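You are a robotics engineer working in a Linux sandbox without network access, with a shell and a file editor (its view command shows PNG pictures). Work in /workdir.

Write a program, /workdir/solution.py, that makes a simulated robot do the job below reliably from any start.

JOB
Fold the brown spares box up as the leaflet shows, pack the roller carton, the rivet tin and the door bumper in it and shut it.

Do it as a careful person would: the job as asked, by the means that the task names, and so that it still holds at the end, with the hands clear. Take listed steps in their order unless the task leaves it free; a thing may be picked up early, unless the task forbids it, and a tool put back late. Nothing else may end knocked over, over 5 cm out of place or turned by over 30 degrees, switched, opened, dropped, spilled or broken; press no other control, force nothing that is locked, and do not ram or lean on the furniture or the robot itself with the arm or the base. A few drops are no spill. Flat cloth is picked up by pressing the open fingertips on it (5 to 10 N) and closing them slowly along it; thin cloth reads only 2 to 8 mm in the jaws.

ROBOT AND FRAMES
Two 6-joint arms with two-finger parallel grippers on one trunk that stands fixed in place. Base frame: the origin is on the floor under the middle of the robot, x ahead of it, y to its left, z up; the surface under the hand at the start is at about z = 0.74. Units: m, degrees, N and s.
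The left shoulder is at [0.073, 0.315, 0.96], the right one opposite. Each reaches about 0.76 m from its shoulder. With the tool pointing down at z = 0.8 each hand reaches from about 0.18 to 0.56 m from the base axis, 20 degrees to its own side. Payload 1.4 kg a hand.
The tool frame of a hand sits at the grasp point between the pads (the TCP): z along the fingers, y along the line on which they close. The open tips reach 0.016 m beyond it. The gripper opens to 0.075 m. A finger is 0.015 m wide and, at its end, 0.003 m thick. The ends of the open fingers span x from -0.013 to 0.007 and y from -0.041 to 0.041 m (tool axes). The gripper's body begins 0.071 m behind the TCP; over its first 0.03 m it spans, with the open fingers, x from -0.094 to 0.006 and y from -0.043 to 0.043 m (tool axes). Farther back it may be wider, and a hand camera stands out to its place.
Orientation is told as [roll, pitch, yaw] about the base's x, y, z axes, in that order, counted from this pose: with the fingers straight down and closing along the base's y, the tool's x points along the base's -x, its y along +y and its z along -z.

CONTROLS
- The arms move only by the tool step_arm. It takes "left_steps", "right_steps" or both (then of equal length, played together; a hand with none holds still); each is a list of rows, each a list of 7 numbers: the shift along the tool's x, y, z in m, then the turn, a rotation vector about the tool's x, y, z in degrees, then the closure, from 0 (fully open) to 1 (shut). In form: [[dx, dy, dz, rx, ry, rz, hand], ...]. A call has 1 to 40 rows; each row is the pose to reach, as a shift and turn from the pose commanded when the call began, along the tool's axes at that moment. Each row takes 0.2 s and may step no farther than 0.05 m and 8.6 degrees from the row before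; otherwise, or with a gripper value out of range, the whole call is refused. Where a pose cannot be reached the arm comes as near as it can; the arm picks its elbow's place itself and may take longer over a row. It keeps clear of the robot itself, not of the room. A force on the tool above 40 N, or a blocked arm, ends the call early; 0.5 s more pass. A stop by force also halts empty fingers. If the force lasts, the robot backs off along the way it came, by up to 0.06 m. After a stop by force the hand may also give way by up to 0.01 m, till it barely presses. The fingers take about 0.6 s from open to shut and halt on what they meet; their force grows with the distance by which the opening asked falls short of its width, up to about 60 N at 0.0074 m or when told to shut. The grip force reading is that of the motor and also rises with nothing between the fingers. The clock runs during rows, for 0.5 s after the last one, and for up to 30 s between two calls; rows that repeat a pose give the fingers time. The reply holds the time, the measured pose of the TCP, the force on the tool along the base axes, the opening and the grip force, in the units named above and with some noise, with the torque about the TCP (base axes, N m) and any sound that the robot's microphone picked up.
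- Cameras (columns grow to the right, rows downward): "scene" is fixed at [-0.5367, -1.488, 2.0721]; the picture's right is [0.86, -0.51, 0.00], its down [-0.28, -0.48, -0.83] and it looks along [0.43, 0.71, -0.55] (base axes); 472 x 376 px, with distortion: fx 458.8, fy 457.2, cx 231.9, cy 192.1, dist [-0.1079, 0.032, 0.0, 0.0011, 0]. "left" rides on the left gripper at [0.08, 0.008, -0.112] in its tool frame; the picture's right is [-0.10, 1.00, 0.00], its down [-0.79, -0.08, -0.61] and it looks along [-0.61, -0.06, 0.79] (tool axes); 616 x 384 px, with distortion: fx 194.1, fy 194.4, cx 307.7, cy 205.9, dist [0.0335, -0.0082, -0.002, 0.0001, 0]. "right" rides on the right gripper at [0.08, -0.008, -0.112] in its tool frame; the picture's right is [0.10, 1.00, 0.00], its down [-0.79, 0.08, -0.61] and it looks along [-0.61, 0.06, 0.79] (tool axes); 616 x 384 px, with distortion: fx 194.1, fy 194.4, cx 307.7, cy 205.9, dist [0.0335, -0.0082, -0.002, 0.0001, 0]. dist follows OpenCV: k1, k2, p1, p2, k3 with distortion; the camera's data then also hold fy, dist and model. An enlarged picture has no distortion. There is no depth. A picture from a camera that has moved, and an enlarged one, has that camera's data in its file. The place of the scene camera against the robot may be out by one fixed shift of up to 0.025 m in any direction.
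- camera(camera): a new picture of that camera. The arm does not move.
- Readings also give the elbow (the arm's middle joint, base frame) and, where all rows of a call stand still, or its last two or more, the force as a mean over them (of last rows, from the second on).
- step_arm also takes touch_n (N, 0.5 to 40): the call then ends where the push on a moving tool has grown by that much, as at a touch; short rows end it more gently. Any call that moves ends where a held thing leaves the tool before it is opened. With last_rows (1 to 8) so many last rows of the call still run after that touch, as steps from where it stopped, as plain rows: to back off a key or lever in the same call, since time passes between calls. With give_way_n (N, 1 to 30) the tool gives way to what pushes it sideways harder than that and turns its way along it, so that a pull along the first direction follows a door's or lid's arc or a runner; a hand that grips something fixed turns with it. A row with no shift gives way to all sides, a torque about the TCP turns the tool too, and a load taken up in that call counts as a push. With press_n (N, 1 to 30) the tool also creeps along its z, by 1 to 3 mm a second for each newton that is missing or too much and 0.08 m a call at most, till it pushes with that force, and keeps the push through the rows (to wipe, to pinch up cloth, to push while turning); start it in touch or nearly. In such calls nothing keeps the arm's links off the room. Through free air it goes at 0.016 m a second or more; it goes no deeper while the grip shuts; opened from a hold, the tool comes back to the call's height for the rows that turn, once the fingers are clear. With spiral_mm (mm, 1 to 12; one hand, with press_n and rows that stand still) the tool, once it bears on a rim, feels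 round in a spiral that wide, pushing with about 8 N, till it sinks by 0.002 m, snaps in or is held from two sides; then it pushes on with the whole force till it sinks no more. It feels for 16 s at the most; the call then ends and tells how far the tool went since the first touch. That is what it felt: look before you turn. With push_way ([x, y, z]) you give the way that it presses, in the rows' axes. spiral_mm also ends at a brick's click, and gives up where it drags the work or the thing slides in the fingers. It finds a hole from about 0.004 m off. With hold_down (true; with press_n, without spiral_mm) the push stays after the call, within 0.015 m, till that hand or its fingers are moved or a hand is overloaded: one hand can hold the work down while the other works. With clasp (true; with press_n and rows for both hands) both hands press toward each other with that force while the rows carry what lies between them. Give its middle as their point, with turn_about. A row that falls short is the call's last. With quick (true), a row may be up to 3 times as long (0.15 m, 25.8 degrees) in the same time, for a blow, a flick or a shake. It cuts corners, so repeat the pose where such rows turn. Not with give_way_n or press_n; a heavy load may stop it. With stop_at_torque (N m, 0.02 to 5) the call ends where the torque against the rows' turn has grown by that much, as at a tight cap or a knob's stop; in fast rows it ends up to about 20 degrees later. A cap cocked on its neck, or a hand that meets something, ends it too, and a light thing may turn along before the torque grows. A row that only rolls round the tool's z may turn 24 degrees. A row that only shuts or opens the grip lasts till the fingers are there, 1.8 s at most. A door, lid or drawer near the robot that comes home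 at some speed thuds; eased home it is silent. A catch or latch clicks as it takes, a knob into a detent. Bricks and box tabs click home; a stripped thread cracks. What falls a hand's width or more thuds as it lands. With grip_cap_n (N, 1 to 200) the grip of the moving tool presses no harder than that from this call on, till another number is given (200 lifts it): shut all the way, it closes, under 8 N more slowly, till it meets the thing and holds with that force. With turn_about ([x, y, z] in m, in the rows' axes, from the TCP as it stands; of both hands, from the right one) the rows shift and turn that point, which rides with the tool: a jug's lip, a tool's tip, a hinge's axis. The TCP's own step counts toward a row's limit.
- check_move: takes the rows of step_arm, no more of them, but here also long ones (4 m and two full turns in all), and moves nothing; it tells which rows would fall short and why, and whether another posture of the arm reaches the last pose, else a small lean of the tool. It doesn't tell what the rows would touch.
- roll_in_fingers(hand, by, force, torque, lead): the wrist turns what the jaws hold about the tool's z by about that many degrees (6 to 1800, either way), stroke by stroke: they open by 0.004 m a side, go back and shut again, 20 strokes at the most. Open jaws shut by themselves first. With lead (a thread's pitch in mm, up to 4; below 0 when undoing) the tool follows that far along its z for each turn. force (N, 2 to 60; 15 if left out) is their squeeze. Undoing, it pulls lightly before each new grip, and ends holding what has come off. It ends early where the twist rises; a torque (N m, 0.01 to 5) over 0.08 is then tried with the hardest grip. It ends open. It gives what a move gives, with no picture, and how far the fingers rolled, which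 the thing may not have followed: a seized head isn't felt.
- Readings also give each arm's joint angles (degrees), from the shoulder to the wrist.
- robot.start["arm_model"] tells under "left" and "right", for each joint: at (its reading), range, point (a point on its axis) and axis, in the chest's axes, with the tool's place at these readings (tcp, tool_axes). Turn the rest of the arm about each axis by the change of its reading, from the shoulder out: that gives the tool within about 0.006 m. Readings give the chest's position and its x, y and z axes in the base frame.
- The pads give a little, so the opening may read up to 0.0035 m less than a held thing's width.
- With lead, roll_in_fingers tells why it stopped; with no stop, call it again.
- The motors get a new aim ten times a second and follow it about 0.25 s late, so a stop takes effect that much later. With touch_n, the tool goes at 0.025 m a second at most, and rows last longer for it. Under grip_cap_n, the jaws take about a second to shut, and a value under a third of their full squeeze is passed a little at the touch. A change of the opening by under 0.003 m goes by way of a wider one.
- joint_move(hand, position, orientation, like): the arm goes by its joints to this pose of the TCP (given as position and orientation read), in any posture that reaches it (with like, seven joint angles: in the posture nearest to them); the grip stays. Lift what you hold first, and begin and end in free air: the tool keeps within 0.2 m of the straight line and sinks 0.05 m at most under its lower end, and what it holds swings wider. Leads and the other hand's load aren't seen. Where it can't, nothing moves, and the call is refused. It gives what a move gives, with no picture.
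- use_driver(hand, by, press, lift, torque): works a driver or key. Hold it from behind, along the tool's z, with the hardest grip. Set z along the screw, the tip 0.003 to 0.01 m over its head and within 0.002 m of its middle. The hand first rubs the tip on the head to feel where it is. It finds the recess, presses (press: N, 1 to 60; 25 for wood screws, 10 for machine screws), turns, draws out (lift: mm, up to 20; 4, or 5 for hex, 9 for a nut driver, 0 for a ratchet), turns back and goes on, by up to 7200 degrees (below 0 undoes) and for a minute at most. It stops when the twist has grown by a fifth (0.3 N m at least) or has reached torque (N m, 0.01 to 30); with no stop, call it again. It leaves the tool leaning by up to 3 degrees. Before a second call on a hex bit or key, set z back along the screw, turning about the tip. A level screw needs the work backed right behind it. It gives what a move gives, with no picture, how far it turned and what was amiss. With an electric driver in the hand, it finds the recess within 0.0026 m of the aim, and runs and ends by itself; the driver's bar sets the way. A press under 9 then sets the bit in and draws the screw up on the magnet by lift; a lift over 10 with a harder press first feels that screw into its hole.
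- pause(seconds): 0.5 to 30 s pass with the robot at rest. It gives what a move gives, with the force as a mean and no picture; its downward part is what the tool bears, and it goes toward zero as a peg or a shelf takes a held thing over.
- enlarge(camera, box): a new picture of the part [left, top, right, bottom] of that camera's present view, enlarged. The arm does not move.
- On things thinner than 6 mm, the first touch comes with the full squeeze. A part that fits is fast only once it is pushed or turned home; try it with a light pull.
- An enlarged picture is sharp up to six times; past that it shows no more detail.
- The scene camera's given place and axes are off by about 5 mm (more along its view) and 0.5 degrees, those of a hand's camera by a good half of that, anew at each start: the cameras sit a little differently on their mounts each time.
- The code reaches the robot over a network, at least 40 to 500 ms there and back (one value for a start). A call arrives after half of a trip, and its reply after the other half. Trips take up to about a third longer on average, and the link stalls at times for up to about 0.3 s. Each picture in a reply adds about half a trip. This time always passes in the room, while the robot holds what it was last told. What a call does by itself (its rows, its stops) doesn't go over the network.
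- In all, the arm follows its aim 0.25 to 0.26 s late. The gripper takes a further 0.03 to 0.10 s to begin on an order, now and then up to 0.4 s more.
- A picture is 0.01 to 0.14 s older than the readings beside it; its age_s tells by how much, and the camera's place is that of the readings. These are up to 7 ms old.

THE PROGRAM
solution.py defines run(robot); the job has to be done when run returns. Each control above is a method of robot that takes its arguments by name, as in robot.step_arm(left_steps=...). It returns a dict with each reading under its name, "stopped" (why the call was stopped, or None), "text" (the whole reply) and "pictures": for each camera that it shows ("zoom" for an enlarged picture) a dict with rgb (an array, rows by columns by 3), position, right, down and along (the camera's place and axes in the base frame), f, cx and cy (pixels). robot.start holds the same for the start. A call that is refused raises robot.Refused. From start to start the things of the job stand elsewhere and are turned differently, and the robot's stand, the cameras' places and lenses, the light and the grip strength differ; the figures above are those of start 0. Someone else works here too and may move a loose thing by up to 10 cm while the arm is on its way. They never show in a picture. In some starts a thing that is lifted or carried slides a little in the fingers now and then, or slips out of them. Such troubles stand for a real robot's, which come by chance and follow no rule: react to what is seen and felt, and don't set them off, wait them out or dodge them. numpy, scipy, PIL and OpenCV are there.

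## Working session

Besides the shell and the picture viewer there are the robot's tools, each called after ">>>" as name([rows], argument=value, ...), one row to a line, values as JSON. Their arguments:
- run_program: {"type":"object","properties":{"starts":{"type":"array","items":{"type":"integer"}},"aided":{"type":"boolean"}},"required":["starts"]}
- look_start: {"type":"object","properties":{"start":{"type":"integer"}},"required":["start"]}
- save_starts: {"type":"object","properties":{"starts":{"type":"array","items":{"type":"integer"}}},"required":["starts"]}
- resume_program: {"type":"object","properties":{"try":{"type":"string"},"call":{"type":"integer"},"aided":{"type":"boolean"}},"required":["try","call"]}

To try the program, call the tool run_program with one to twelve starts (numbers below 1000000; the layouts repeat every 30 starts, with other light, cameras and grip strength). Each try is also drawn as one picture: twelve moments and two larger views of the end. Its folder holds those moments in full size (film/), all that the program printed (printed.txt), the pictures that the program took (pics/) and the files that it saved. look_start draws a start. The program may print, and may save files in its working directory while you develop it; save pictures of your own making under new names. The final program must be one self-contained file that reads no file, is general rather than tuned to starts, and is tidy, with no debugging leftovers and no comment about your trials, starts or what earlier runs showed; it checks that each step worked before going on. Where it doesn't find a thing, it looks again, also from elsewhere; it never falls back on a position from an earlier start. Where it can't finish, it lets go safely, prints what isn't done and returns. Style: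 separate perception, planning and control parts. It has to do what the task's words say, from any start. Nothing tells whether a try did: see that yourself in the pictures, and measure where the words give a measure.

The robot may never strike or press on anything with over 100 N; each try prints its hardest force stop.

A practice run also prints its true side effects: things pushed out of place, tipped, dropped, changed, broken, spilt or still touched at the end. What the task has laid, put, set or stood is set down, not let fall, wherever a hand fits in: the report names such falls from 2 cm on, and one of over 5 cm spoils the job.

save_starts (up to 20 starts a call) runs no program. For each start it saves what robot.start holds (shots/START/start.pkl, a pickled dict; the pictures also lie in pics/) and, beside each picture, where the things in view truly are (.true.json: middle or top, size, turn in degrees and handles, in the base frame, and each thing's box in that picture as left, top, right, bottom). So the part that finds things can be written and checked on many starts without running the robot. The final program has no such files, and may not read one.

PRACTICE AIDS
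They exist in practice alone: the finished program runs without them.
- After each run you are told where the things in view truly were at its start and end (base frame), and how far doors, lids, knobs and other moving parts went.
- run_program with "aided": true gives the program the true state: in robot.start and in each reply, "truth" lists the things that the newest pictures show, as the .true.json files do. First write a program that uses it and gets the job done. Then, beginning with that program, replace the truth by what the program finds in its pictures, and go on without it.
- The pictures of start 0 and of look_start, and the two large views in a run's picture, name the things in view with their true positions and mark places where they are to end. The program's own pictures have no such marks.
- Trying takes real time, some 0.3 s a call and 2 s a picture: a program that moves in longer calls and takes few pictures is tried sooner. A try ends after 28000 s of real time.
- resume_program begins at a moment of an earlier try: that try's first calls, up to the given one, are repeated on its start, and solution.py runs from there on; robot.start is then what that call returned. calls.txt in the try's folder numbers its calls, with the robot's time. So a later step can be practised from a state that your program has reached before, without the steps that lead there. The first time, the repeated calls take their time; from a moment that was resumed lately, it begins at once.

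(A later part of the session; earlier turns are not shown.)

```bash
cd /workdir && ls && wc -l src/* *.py && cat src/a_geometry.py src/b_arm.py
```

```text
__pycache__
calib0.py
calib1.py
dev.py
dry.py
exp1.py
exp_front.py
lib0.py
mont.py
old
pics
prim.py
runs
shots
solution.py
src
stages.py
start0
survey.py
t1.py
t_ang.py
t_gap.py
t_room.py
t_start.py
      0 src/__pycache__
    163 src/a_geometry.py
    137 src/b_arm.py
    146 src/c_things.py
    172 src/c_vision.py
    324 src/c_world.py
    174 src/d_plan.py
    199 src/e_control.py
     52 calib0.py
     34 calib1.py
    108 dev.py
     38 dry.py
     24 exp1.py
     21 exp_front.py
     56 lib0.py
     14 mont.py
    124 prim.py
      6 solution.py
    256 stages.py
     13 survey.py
      5 t1.py
     14 t_ang.py
      9 t_gap.py
     21 t_room.py
     14 t_start.py
   2124 totalwc: src/__pycache__: Is a directory
```

```bash
cd /workdir && cat src/d_plan.py src/e_control.py
```

```text
from c_things import *  # build: drop

# ======================================================================================
# Planning: attitudes of the hands, clearances and free ways
# ======================================================================================


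def attitude(azimuth, lean_x=0.0, lean_y=0.0):
    """Fingers down with their slanted edge towards the azimuth; the wrist leans to +x and +y."""
    return rot(Y * lean_x) @ rot(-X * lean_y) @ rot(Z * azimuth) @ DOWN


def attitudes(liked, leeway=(20, 10, 10)):
    """Attitudes (azimuth, lean to x, lean to y) around a liked one, the nearest first."""
    shares = [(0, -0.5, 0.5, -1, 1) if spare else (0,) for spare in leeway]
    shares = sorted(itertools.product(*shares), key=np.linalg.norm)
    return [attitude(*angles) for angles in np.array(liked) + np.array(shares) * leeway]


class Step:
    """A pose of a hand, with its opening, the force it exerts and the creases' angles by then."""

    def __init__(self, tool, opening=0.0, push=(0, 0, 0), speed=0.1, angles=None, dwell=0.0):
        self.tool, self.opening, self.speed, self.dwell = tool, opening, speed, dwell
        self.push, self.angles = np.asarray(push, float), angles or {}

    def within(self, frame):
        return Step(frame @ self.tool, self.opening, frame[:3, :3] @ self.push, self.speed,
                    self.angles, self.dwell)

    def held_for(self, seconds):
        return Step(self.tool, self.opening, self.push, self.speed, self.angles, seconds)


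def pushing(hand, joints, push):
    """The joint aims at which the soft arm exerts this force."""
    if not push.any():
        return joints
    return joints + tip_jacobian(hand, joints) @ push / JOINT_STIFFNESS * (1 + GEAR_GIVE)


def told_balls(hand, joints):
    """The parts that the robot keeps apart, where it takes them to be."""
    return np.vstack([carried(forward(hand, joints), BODY_BALLS), arm_balls(hand, joints)])


def gap_to_box(box, angles, balls):
    """The gap to the panels that do not lie flat on the table."""
    frames = fold(angles)
    return min([gaps_to_block(carried(inverse(box @ frames[name]), balls), block).min()
                for name, block in zip(PANELS, PANEL_BLOCKS) if raised(name, frames[name])] + [1.0])


class Posture:
    """An arm's shape, both where it truly is and where its controller takes it to be."""

    def __init__(self, world, hand, joints, opening, push=np.zeros(3)):
        self.world, self.joints = world, joints
        self.aim = pushing(hand, joints, push)
        self.true = np.vstack([hand_balls(world.tool(hand, joints), opening),
                               arm_balls(hand, joints)])
        self.told = told_balls(hand, self.aim)

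    @classmethod
    def at(cls, world, hand, step):
        return cls(world, hand, world.joints_for(hand, step.tool), step.opening, step.push)

    def rooms(self, box=None, angles=None, touching=False, handled=None):
        """How much is to spare in each respect. While touching, the fingertips do not count."""
        world = self.world
        balls = self.true[self.true[:, 3] > 7 * MM] if touching else self.true
        bonus = 8 * MM * touching
        others = [thing for thing in world.things if thing is not handled and thing.frame is not None]
        return {"joints": min(spare_travel(self.joints), spare_travel(self.aim)),
                "platform": min(gaps_to_block(b, PLATFORM).min() for b in (self.true, self.told)) - 5 * MM,
                "table": (balls[:, 2] - balls[:, 3]).min() - TABLE_Z + bonus,
                "box": gap_to_box(world.box if box is None else box,
                                  {**world.angles, **(angles or {})}, balls) + bonus,
                "things": min([thing.gaps(self.true).min() for thing in others] + [1.0]) + bonus,
                "room": world.room.gaps(self.true).min() if world.room else 1.0}

    def gap_to(self, other):
        return min(gap_between(self.true, other.true), gap_between(self.told, other.told)) - 10 * MM


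class Job:
    """What a hand is to do: a move for each of some variants, the best liked one first.

    A move is a list of phases, and a phase is a list of steps in the box's frame.
    """

    def __init__(self, hand, move_for, variants):
        self.hand, self.move_for, self.variants = hand, move_for, variants

    def options(self, world, boxes):
        for variant in self.variants:
            move = self.move_for(variant)
            steps = sum(move, [])
            steps = steps[::max(3, len(steps) // 7)] + [phase[-1] for phase in move]
            room, postures = np.inf, []
            for box in boxes:
                postures.append([])
                for step in itertools.takewhile(lambda _: room > -10 * MM, steps):
                    postures[-1].append(Posture.at(world, self.hand, step.within(box)))
                    room = min(room, *postures[-1][-1].rooms(box, step.angles, touching=True).values())
            yield room, move, postures


def choose_moves(world, *jobs, boxes=None, wanted=14 * MM):
    """For one job or two, the best liked moves that leave the wanted room, or else the most."""
    seen = [[], [] if len(jobs) == 2 else [(np.inf, None, [])]]
    best, choice = -3 * MM, None
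    for options in itertools.zip_longest(*(job.options(world, boxes or [world.box]) for job in jobs)):
        for k, option in enumerate(options):
            if option is None or option[0] <= best:
                continue
            seen[k].append(option)
            for partner in seen[1 - k]:
                room = min(option[0], partner[0])
                for a, b in itertools.chain(*map(itertools.product, option[2], partner[2])):
                    room = min(room, a.gap_to(b)) if room > best else room
                if room > best + 2 * MM * bool(choice):
                    best, choice = room, [option[1], partner[1]][::1 - 2 * k]
        if best >= wanted:
            break
    world.chosen = choice, best  # build: drop
    if not choice:
        raise Trouble("the hands have no room to work")
    return choice[:len(jobs)]


def find_way(world, hand, start, goal, opening, other):
    """Joint angles to pass from start to goal through free air, or None."""
    def room(joints):
        posture = Posture(world, hand, joints, opening)
        return np.array([*posture.rooms().values(), posture.gap_to(other)])

    if room(goal)[-1] < 0:
        return None
    ends = [(joints, room(joints) - 2 * MM) for joints in (start, goal)]

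    def clear(joints):
        needed = [spare + np.abs(joints - end).max() * 0.3 * MM for end, spare in ends]
        return (room(joints) > np.minimum(np.minimum(*needed), mm(4, 12, 25, 20, 20, 20, 15))).all()

    def passes(a, b):
        count = int(np.abs((b - a) * [1, 1, 1, 0.6, 0.5, 0.3]).max() / 2.5) + 1
        shares = sorted(np.arange(1, count) / count, key=lambda share: abs(share - 0.5))
        return all(clear(a + (b - a) * share) for share in shares)

    def stops(joints):
        tool = world.tool(hand, joints)
        aside = np.sign(ARM_BASE[hand][1]) * Y
        shifts = [Z * 0.05, Z * 0.12, (Z + aside) * 0.08, aside * 0.1, Z * 0.2, (Z + aside) * 0.16]
        return [world.joints_for(hand, pose(shift) @ tool) for shift in shifts]

    random = np.random.default_rng(0)
    fixed = [stop for pair in zip(stops(start), stops(goal)) for stop in pair] + [REST[hand]]
    drawn = [start + (goal - start) * random.uniform() + random.normal(0, 20, 6) for _ in range(120)]
    if passes(start, goal):
        return [goal]
    trees = [[[start]], [[goal]]]
    for stop in filter(clear, fixed + drawn):
        ways = [next((way + [stop] for way in tree[:8] if passes(way[-1], stop)), None)
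                for tree in trees]
        if all(ways):
            return ways[0][1:] + ways[1][-2::-1]
        for tree, way in zip(trees, ways):
            tree += [way] if way else []
    return None


REST = {hand: backward(hand, pose([0.33, side * 0.3, 0.98], attitude(-side * 20)))
        for hand, side in zip(HANDS, (1, -1))}
from d_plan import *  # build: drop
import re

# ======================================================================================
# Control
# ======================================================================================

CUT_SHORT = r".*(?:out of reach|commanded pose is now).*"


class Arm:
    """Turns true tool poses into rows for one arm, and keeps track of what it was told."""

    def __init__(self, hand, world, reading):
        self.hand, self.world = hand, world
        self.queue = []
        self.closure = 0.0
        self.read(reading)
        self.restart()

    def read(self, reading):
        turn = Rotation.from_euler("xyz", reading[self.hand + "_orientation"], degrees=True)
        self.reading = pose(reading[self.hand + "_position"], turn.as_matrix() @ DOWN)
        self.joints = backward(self.hand, self.reading)
        self.opening = reading[self.hand + "_opening"]
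        self.force = np.array(reading[self.hand + "_wrist_force"])

    def restart(self):
        """Take up the command from where the arm stands."""
        self.told, self.aim_joints, self.lead = self.reading, self.joints, np.zeros(6)
        self.push = np.zeros(3)
        self.queue.clear()

    @property
    def strain(self):
        """How far a load holds each joint off its aim."""
        return backward(self.hand, self.told) - self.lead * JOINT_FRICTION - self.joints

    @property
    def links(self):
        """The joint angles behind the gears, which give under a load."""
        return self.joints - self.strain * GEAR_GIVE

    @property
    def exerted(self):
        softness = tip_jacobian(self.hand, self.joints) / JOINT_STIFFNESS[:, None]
        return np.linalg.lstsq(softness, self.strain, rcond=None)[0]

    @property
    def tool(self):
        return self.world.tool(self.hand, self.links)

    @property
    def aim(self):
        return self.world.tool(self.hand, self.aim_joints)

    def _add(self, joints):
        if joint_margin(joints) < -3:
            raise Trouble(f"the {self.hand} arm cannot reach that far")
        self.lead = np.clip(self.lead + (joints - self.aim_joints) / 0.12, -1, 1)
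        self.aim_joints = joints
        led = pushing(self.hand, joints, self.push) + self.lead * JOINT_FRICTION
        led = np.clip(led, *(JOINT_LIMITS + [0.5, -0.5]).T)
        last, target = self.queue[-1][0] if self.queue else self.told, forward(self.hand, led)
        count = self._rows(last, target, 0.048, 8.3)
        self.queue += [(blend(last, target, (i + 1) / count), self.closure, self.push)
                       for i in range(count)]

    @staticmethod
    def _rows(a, b, shift, turn):
        change = inverse(a) @ b
        return max(1, int(np.ceil(max(np.linalg.norm(change[:3, 3]) / shift,
                                      np.linalg.norm(rotvec(change)) / turn))))

    def line(self, tool, speed=0.15, push=(0, 0, 0)):
        """Go straight to a pose; push is the force that the tips are to exert there."""
        start, old, new = self.aim, self.push, np.asarray(push, float)
        count = self._rows(start, pose((new - old) * 2 * MM) @ tool, speed * 0.2, 7.0)
        for i in range(count):
            self.push = old + (new - old) * (i + 1) / count
            self._add(self.world.joints_for(self.hand, blend(start, tool, (i + 1) / count)))
        return self

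    def swing(self, joints):
        """Go by the joints, through free air."""
        start = self.aim_joints
        count = int(np.abs(joints - start).max() / 7) + 1
        for i in range(count):
            self._add(start + (joints - start) * (i + 1) / count)
        return self

    def follow(self, steps):
        for step in steps:
            self.open(step.opening).line(step.tool, step.speed, step.push)
        return self

    def brace(self, worker, weight):
        """Keep bearing down, and meet the other hand's queued sideways push row by row."""
        for _, _, push in worker.queue[len(self.queue):]:
            self.push = np.append(-0.3 * push[:2], -weight)
            self._add(self.aim_joints)
        return self

    def wait(self, rows=1):
        for _ in range(rows):
            self._add(self.aim_joints)
        return self

    def open(self, width):
        self.closure = float(np.clip(1 - width / FULL_OPENING, 0, 1))
        return self

    def rows(self, count):
        """The next rows of the queue; the last one is repeated if there are too few."""
        self.queue += self.queue[-1:] * (count - len(self.queue))
        changes = [(inverse(self.told) @ target, closure) for target, closure, _ in self.queue[:count]]
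        return [[*map(float, change[:3, 3]), *map(float, rotvec(change)), closure]
                for change, closure in changes]

    def played(self, count):
        self.told, self.queue = self.queue[count - 1][0], self.queue[count:]


class Rig:
    """The robot: plays what the arms have queued and takes pictures."""

    def __init__(self, robot, world):
        self.robot, self.world = robot, world
        self.arms = {hand: Arm(hand, world, robot.start) for hand in HANDS}
        self.text = ""

    def play(self, **options):
        self.text = ""
        while any(arm.queue for arm in self.arms.values()):
            busy = [arm for arm in self.arms.values() if arm.queue]
            count = min(40, max(len(arm.queue) for arm in busy))
            reply = self._call("step_arm", **{arm.hand + "_steps": arm.rows(count) for arm in busy},
                               **options)
            why = reply["stopped"] or "".join(re.findall(CUT_SHORT, reply["text"]))
            if why and "left the tool" not in why:
                for arm in self.arms.values():
                    arm.restart()
                raise Trouble(f"a move was cut short ({why})")
            for arm in busy:
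                arm.played(min(map(int, re.findall(r"row (\d+)", why) + [count])))
            if why:
                print("   resumed after", why)  # build: drop
                for arm in sorted(self.arms.values(), key=lambda arm: arm.push[2]):
                    self.retell(arm)

    def retell(self, arm):
        """Make sure that the arm's command is the one on record."""
        turn = Rotation.from_matrix(arm.told[:3, :3] @ DOWN).as_euler("xyz", degrees=True)
        self._call("joint_move", hand=arm.hand, position=arm.told[:3, 3].tolist(),
                   orientation=turn.tolist())

    def _call(self, control, **arguments):
        try:
            reply = getattr(self.robot, control)(**arguments)
        except self.robot.Refused as refusal:
            raise Trouble(f"{control} was refused ({refusal})") from refusal
        self.text += reply["text"]
        for arm in self.arms.values():
            arm.read(reply)
        return reply

    def travel(self, **steps):
        """Take one hand or both through free air to the poses of these steps."""
        goals = [(hand, self.world.joints_for(hand, step.tool), step.opening)
                 for hand, step in steps.items()]
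        orders = list(itertools.permutations(goals))
        if len(goals) == 2:
            orders += [((b[0], REST[b[0]], b[2]), a, b) for a, b in orders]
        for order in orders:
            ways = self._ways(order)
            if ways:
                for (hand, _, opening), way in zip(order, ways):
                    for joints in way:
                        self.arms[hand].open(opening).swing(joints)
                    self.play()
                return
        raise Trouble("there is no free way for the hands")

    def _ways(self, order):
        state = {hand: (arm.aim_joints, arm.opening, arm.push) for hand, arm in self.arms.items()}
        ways = []
        for hand, goal, opening in order:
            start, width, _ = state.pop(hand)
            (other, stance), = state.items()
            ways.append(find_way(self.world, hand, start, goal, max(width, opening),
                                 Posture(self.world, other, *stance)))
            if ways[-1] is None:
                return None
            state[hand] = (goal, opening, np.zeros(3))
        return ways

    def view(self, hand, reply=None):
        picture = (reply or self.robot.camera(camera=hand))["pictures"][hand]
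        return View(picture, hand, {arm.hand: (arm.links, arm.opening) for arm in self.arms.values()})
```

```bash
cd /workdir && cat src/a_geometry.py src/b_arm.py
```

```text
import cv2
import numpy as np
from scipy.spatial.transform import Rotation

# ======================================================================================
# Geometry: poses are 4 x 4 matrices, lengths in m, angles in degrees
# ======================================================================================

MM = 0.001
X, Y, Z = np.eye(3)
DOWN = np.diag([-1.0, 1.0, -1.0])
HANDS = ("left", "right")
TABLE_Z = 0.74


class Trouble(Exception):
    """A step did not work."""


def unit(v):
    v = np.asarray(v, float)
    return v / np.maximum(np.linalg.norm(v, axis=-1, keepdims=True), 1e-12)


def mm(*values):
    return np.array(values, float) * MM


def sin(degrees):
    return np.sin(np.radians(degrees))


def cos(degrees):
    return np.cos(np.radians(degrees))


def wrap(degrees, period=360.0):
    return (degrees + period / 2) % period - period / 2


def rot(vector):
    """Rotation matrix of a rotation vector in degrees."""
    return cv2.Rodrigues(np.radians(np.asarray(vector, float)))[0]


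def rotvec(matrix):
    return Rotation.from_matrix(matrix[:3, :3]).as_rotvec(degrees=True)


def pose(position=(0, 0, 0), rotation=np.eye(3)):
    out = np.eye(4)
    out[:3, :3], out[:3, 3] = rotation, position
    return out


def inverse(frame):
    return pose(-frame[:3, :3].T @ frame[:3, 3], frame[:3, :3].T)


def apply(frame, points):
    return np.asarray(points) @ frame[:3, :3].T + frame[:3, 3]


def about(point, vector):
    """The motion that turns by a rotation vector about a point."""
    turn = rot(vector)
    return pose(point - turn @ point, turn)


def blend(a, b, share):
    turn = rot(rotvec(inverse(a) @ b) * share)
    return pose(a[:3, 3] + (b[:3, 3] - a[:3, 3]) * share, a[:3, :3] @ turn)


def heading(vector):
    return np.degrees(np.arctan2(vector[1], vector[0]))


# ======================================================================================
# Model of the box. Its frame lies on the table under the middle of the floor panel,
# y towards the front wall, z up. Outlines are those of the flat blank, in mm.
# ======================================================================================

BOARD = 2.8 * MM


class Panel:
    """A rigid piece of the blank that hangs on its parent by a crease."""

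    def __init__(self, parent, pivot, outward, outline):
        self.parent = parent
        self.pivot = np.append(mm(*pivot), BOARD / 2)
        self.outward = np.asarray(outward, float)
        self.axis = np.cross(self.outward, Z)
        self.outline = np.array(outline, float) * MM
        if cv2.contourArea(self.outline.astype(np.float32), oriented=True) < 0:
            self.outline = self.outline[::-1]


def _blank():
    def both(half):
        return half + [(-x, y) for x, y in reversed(half)]

    def mirrored(points, sx, sy=1):
        return [(sx * x, sy * y) for x, y in points]

    side = [(91.5, -73), (144, -73), (144, 73), (91.5, 73)]
    ear = [(94.6, 73), (142.4, 73), (142.4, 113.5), (132.5, 133), (94.6, 133)]
    wing = [(87, 136), (95, 137.5), (106, 144), (116, 157), (124, 170), (132, 186),
            (132, 249.5), (87, 267.5)]
    inner = [(88.3, 136.3), (85.5, 186), (68, 186), (67, 189), (35, 189), (34, 186)]
    panels = {
        "floor": Panel(None, (0, 0), Y, both([(91.5, -76.5), (91.5, 76.5)])),
        "front": Panel("floor", (0, 76.5), Y, both([(91, 76.5), (93, 84), (93, 129)])),
        "top": Panel("front", (0, 129), Y, both([(88.5, 129), (88.3, 136.3)])),
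        "inner": Panel("top", (0, 136.3), Y, both(inner)),
        "back": Panel("floor", (0, -76.5), -Y, both([(91.5, -76.5), (91.5, -130)])),
        "lid": Panel("back", (0, -130), -Y, both([(87, -130), (87, -273)])),
        "flap": Panel("lid", (0, -273), -Y, both([(83, -273), (71, -318)])),
    }
    for tag, s in (("+", 1), ("-", -1)):
        panels["side" + tag] = Panel("floor", (s * 91.5, 0), s * X, mirrored(side, s))
        panels["front ear" + tag] = Panel("side" + tag, (s * 118.5, 73), Y, mirrored(ear, s))
        panels["back ear" + tag] = Panel("side" + tag, (s * 118.5, -73), -Y, mirrored(ear, s, -1))
        panels["wing" + tag] = Panel("lid", (s * 87, -201.5), s * X, mirrored(wing, s, -1))
    return panels


PANELS = _blank()
CREASES = [name for name, panel in PANELS.items() if panel.parent]


def fold(angles):
    """For each panel, the motion that takes it from the flat blank to these crease angles."""
    frames = {"floor": np.eye(4)}
    for name in CREASES:
        panel = PANELS[name]
        frames[name] = frames[panel.parent] @ about(panel.pivot, panel.axis * angles.get(name, 0.0))
    return frames


def inside_outline(outline, points):
    x, y = points[:, :1], points[:, 1:2]
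    (x0, y0), (x1, y1) = outline.T, np.roll(outline, -1, 0).T
    crossing = x0 + (y - y0) * (x1 - x0) / np.where(y1 == y0, 1.0, y1 - y0)
    return (((y0 > y) != (y1 > y)) & (x < crossing)).sum(1) % 2 == 1


def first_hit(frames, eye, targets):
    """Where the rays from the eye first meet the board: 1 is at the target, inf is nowhere."""
    nearest = np.full(len(targets), np.inf)
    for name, panel in PANELS.items():
        back = inverse(frames[name])
        start = apply(back, eye)
        ways = apply(back, targets) - start
        share = (BOARD / 2 - start[2]) / np.where(ways[:, 2] == 0, 1e-12, ways[:, 2])
        hit = (share > 0) & inside_outline(panel.outline, start + ways * share[:, None])
        nearest = np.where(hit, np.minimum(nearest, share), nearest)
    return nearest


PANEL_BLOCKS = np.array([[[*panel.outline.min(0), 0], [*panel.outline.max(0), BOARD]]
                         for panel in PANELS.values()])
from a_geometry import *  # build: drop
from scipy.spatial.distance import cdist

# ======================================================================================
# Model of the arms
# ======================================================================================

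JOINT_LIMITS = np.array([[-148, 148], [-88, 118], [2, 175], [-88, 88], [-88, 88], [-118, 118.0]])
JOINT_FRICTION = np.array([0.22, 0.8, 0.4, 0.35, 0.45, 0.35])  # how far a joint trails its aim
JOINT_STIFFNESS = np.radians([80, 80, 80, 10, 10, 10])  # N m a degree
GEAR_GIVE = 0.08  # of a joint's strain; the readings do not show it
JOINT_AXES = (Z, Y, Y, Y, Z, X)
LINKS = mm((0, 0, 0), (20, 0, 0), (0, 0, 264), (245, 0, 60), (74, 0, 0), (0, 0, 0))
FLANGE = pose(mm(166.3, 0, -44), rot(Y * 90))
ARM_BASE = {"left": mm(60, 300, 960), "right": mm(60, -300, 960)}
FULL_OPENING = 75 * MM
TIP = mm(0, 0, 16)


def link_frames(hand, joints):
    frame, frames = pose(ARM_BASE[hand]), []
    for link, axis, angle in zip(LINKS, JOINT_AXES, joints - [0, 0, 90, 0, 0, 0]):
        frame = frame @ pose(link, rot(axis * angle))
        frames.append(frame)
    return frames


def forward(hand, joints):
    return link_frames(hand, joints)[-1] @ FLANGE


def backward(hand, tool):
    """Joint angles for a tool pose. Beyond the arm's reach the elbow leaves its limits."""
    wrist = tool @ inverse(FLANGE)
    x, y, z = wrist[:3, 3] - ARM_BASE[hand]
    swing = np.degrees(np.arctan2(y, x))
    rest = rot(-Z * swing) @ wrist[:3, :3]
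    yaw = np.degrees(np.arcsin(np.clip(rest[1, 0], -1, 1)))
    pitch = wrap(np.degrees(np.arctan2(-rest[2, 0], rest[0, 0])) - 90) + 90
    rest = rot(-Z * yaw) @ rot(-Y * pitch) @ rest
    roll = np.degrees(np.arctan2(rest[2, 1], rest[1, 1]))
    out = np.hypot(x, y) - LINKS[1, 0] - LINKS[4, 0] * cos(pitch)
    up = z + LINKS[4, 0] * sin(pitch)
    upper, fore = LINKS[2, 2], np.linalg.norm(LINKS[3])
    stretch = (out ** 2 + up ** 2 - upper ** 2 - fore ** 2) / (2 * upper * fore)
    bend = np.degrees(np.arccos(np.clip(stretch, -1, 1))) - 500 * max(stretch - 0.97, 0)
    lift = np.degrees(np.arctan2(out, up) - np.arctan2(fore * sin(bend), upper + fore * cos(bend)))
    elbow = bend + np.degrees(np.arctan2(LINKS[3, 2], LINKS[3, 0]))
    return np.array([swing, lift, elbow, pitch - lift - elbow + 90, yaw, roll])


def joint_margin(joints):
    return min((joints - JOINT_LIMITS[:, 0]).min(), (JOINT_LIMITS[:, 1] - joints).min())


def spare_travel(joints):
    """Roughly how far the hand is from the end of a joint's range or of the arm's reach."""
    bend = joints[2] - np.degrees(np.arctan2(LINKS[3, 2], LINKS[3, 0]))
    stretch = np.sign(bend) * 0.516 * (1 - cos(bend / 2))
    return min(joint_margin(joints) * 2.5 * MM, stretch - 5 * MM)


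def tip_jacobian(hand, joints):
    """Shift of the fingertips (rows: per joint, m a radian)."""
    frames = link_frames(hand, joints)
    tip = apply(frames[-1] @ FLANGE, TIP)
    axes = [frame[:3, :3] @ axis for frame, axis in zip(frames, JOINT_AXES)]
    return np.cross(axes, [tip - frame[:3, 3] for frame in frames])


def gravity_torque(hand, joints):
    frames = link_frames(hand, joints)
    places = np.array([frame[:3, 3] for frame in frames])
    axes = np.array([frame[:3, :3] @ axis for frame, axis in zip(frames, JOINT_AXES)])
    masses = np.array([0, 1.47, 0.98, 0.47, 0.4, 0.7])
    centres = np.array([places[0], places[1:3].mean(0), places[2:4].mean(0), places[4], places[4],
                        apply(frames[5], mm(76, 0, 0))])
    levers = np.array([masses[j:] @ (centres[j:] - places[j]) for j in range(6)])
    return 9.81 * (levers[:, 0] * axes[:, 1] - levers[:, 1] * axes[:, 0])


# What an arm's readings leave out: joint zeros, sag (degrees per N m), the place (mm) and
# lean of its base, and the place of the fingertips (mm). Likely values and their spreads.
ERROR_MEAN = np.r_[np.zeros(6), 0.03, 0.11, 0.37, 0, 0, 0, 0, -0.8, -1, 0, -0.5]
ERROR_SPREAD = np.r_[1.2, 1.2, 1.5, 2.5, 2.5, 3.0, 0.03, 0.06, 0.12, 5, 5, 3, 0.3, 0.3, 1, 1, 1]


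def true_pose(hand, joints, errors):
    bent = joints + errors[:6]
    bent[1:] += errors[[6, 7, 8, 8, 8]] * gravity_torque(hand, joints)[1:]
    base = pose(errors[9:12] * MM) @ about(ARM_BASE[hand], np.append(errors[12:14], 0))
    return base @ forward(hand, bent) @ pose(errors[14:17] * MM)


# The shape of an arm, as balls (x, y, z, radius)

def _finger_balls():
    """One finger: its pad lies in the plane y = 0 and it thickens towards +y."""
    levels = [(14, -5, 3), (10, -9, 4), (5, -14, 4.5), (0, -19, 5), (-6, -24, 6.5), (-13, -30, 8.5),
              (-21, -37, 12), (-30, -46, 15), (-41, -60, 20), (-57, -92, 27)]
    return np.array([mm(x, thick / 2, z, thick / 2) for z, end, thick in levels
                     for x in np.linspace(6.5 - thick / 2, end + thick / 2, 3 if z > 7 else 5)])


FINGER_BALLS = _finger_balls()
BODY_BALLS = mm(*[(x, y, -78, 12) for x in np.linspace(-4, -84, 5) for y in np.linspace(-35, 35, 5)],
                *[(-44, 0, z, 31) for z in range(-105, -190, -20)],
                (-88, -46, -72, 12), (-88, 46, -78, 12), (-78, 0, -95, 16))
CAMERA_BALLS = mm(*[(x, 0, -124, 10) for x in range(0, 80, 15)], (88, 0, -122, 24))
FOREARM_BALLS = mm((0, 0, 0, 50), *[(x, 0, 60, 38) for x in range(45, 246, 25)])
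WRIST_BALLS = mm((40, 0, 0, 36), (74, 0, 35, 34), (74, 0, 67, 34))
PLATFORM = mm((-300, -440, 820), (160, 440, 860))


def carried(frame, balls):
    return np.column_stack([apply(frame, balls[:, :3]), balls[:, 3]])


def hand_balls(tool, opening, camera=True):
    finger = FINGER_BALLS + [0, opening / 2, 0, 0]
    parts = [finger, finger * [1, -1, 1, 1], BODY_BALLS] + [CAMERA_BALLS] * camera
    return carried(tool, np.vstack(parts))


def arm_balls(hand, joints):
    """The forearm and the wrist with its motor."""
    frames = link_frames(hand, joints)
    return np.vstack([carried(frames[2], FOREARM_BALLS), carried(frames[3], WRIST_BALLS)])


def gap_between(a, b):
    return (cdist(a[:, :3], b[:, :3]) - a[:, 3:] - b[:, 3]).min()


def gaps_to_block(balls, block):
    beyond = np.maximum(block[0] - balls[:, :3], balls[:, :3] - block[1])
    return np.linalg.norm(np.maximum(beyond, 0), axis=1) + np.minimum(beyond.max(1), 0) - balls[:, 3]
```

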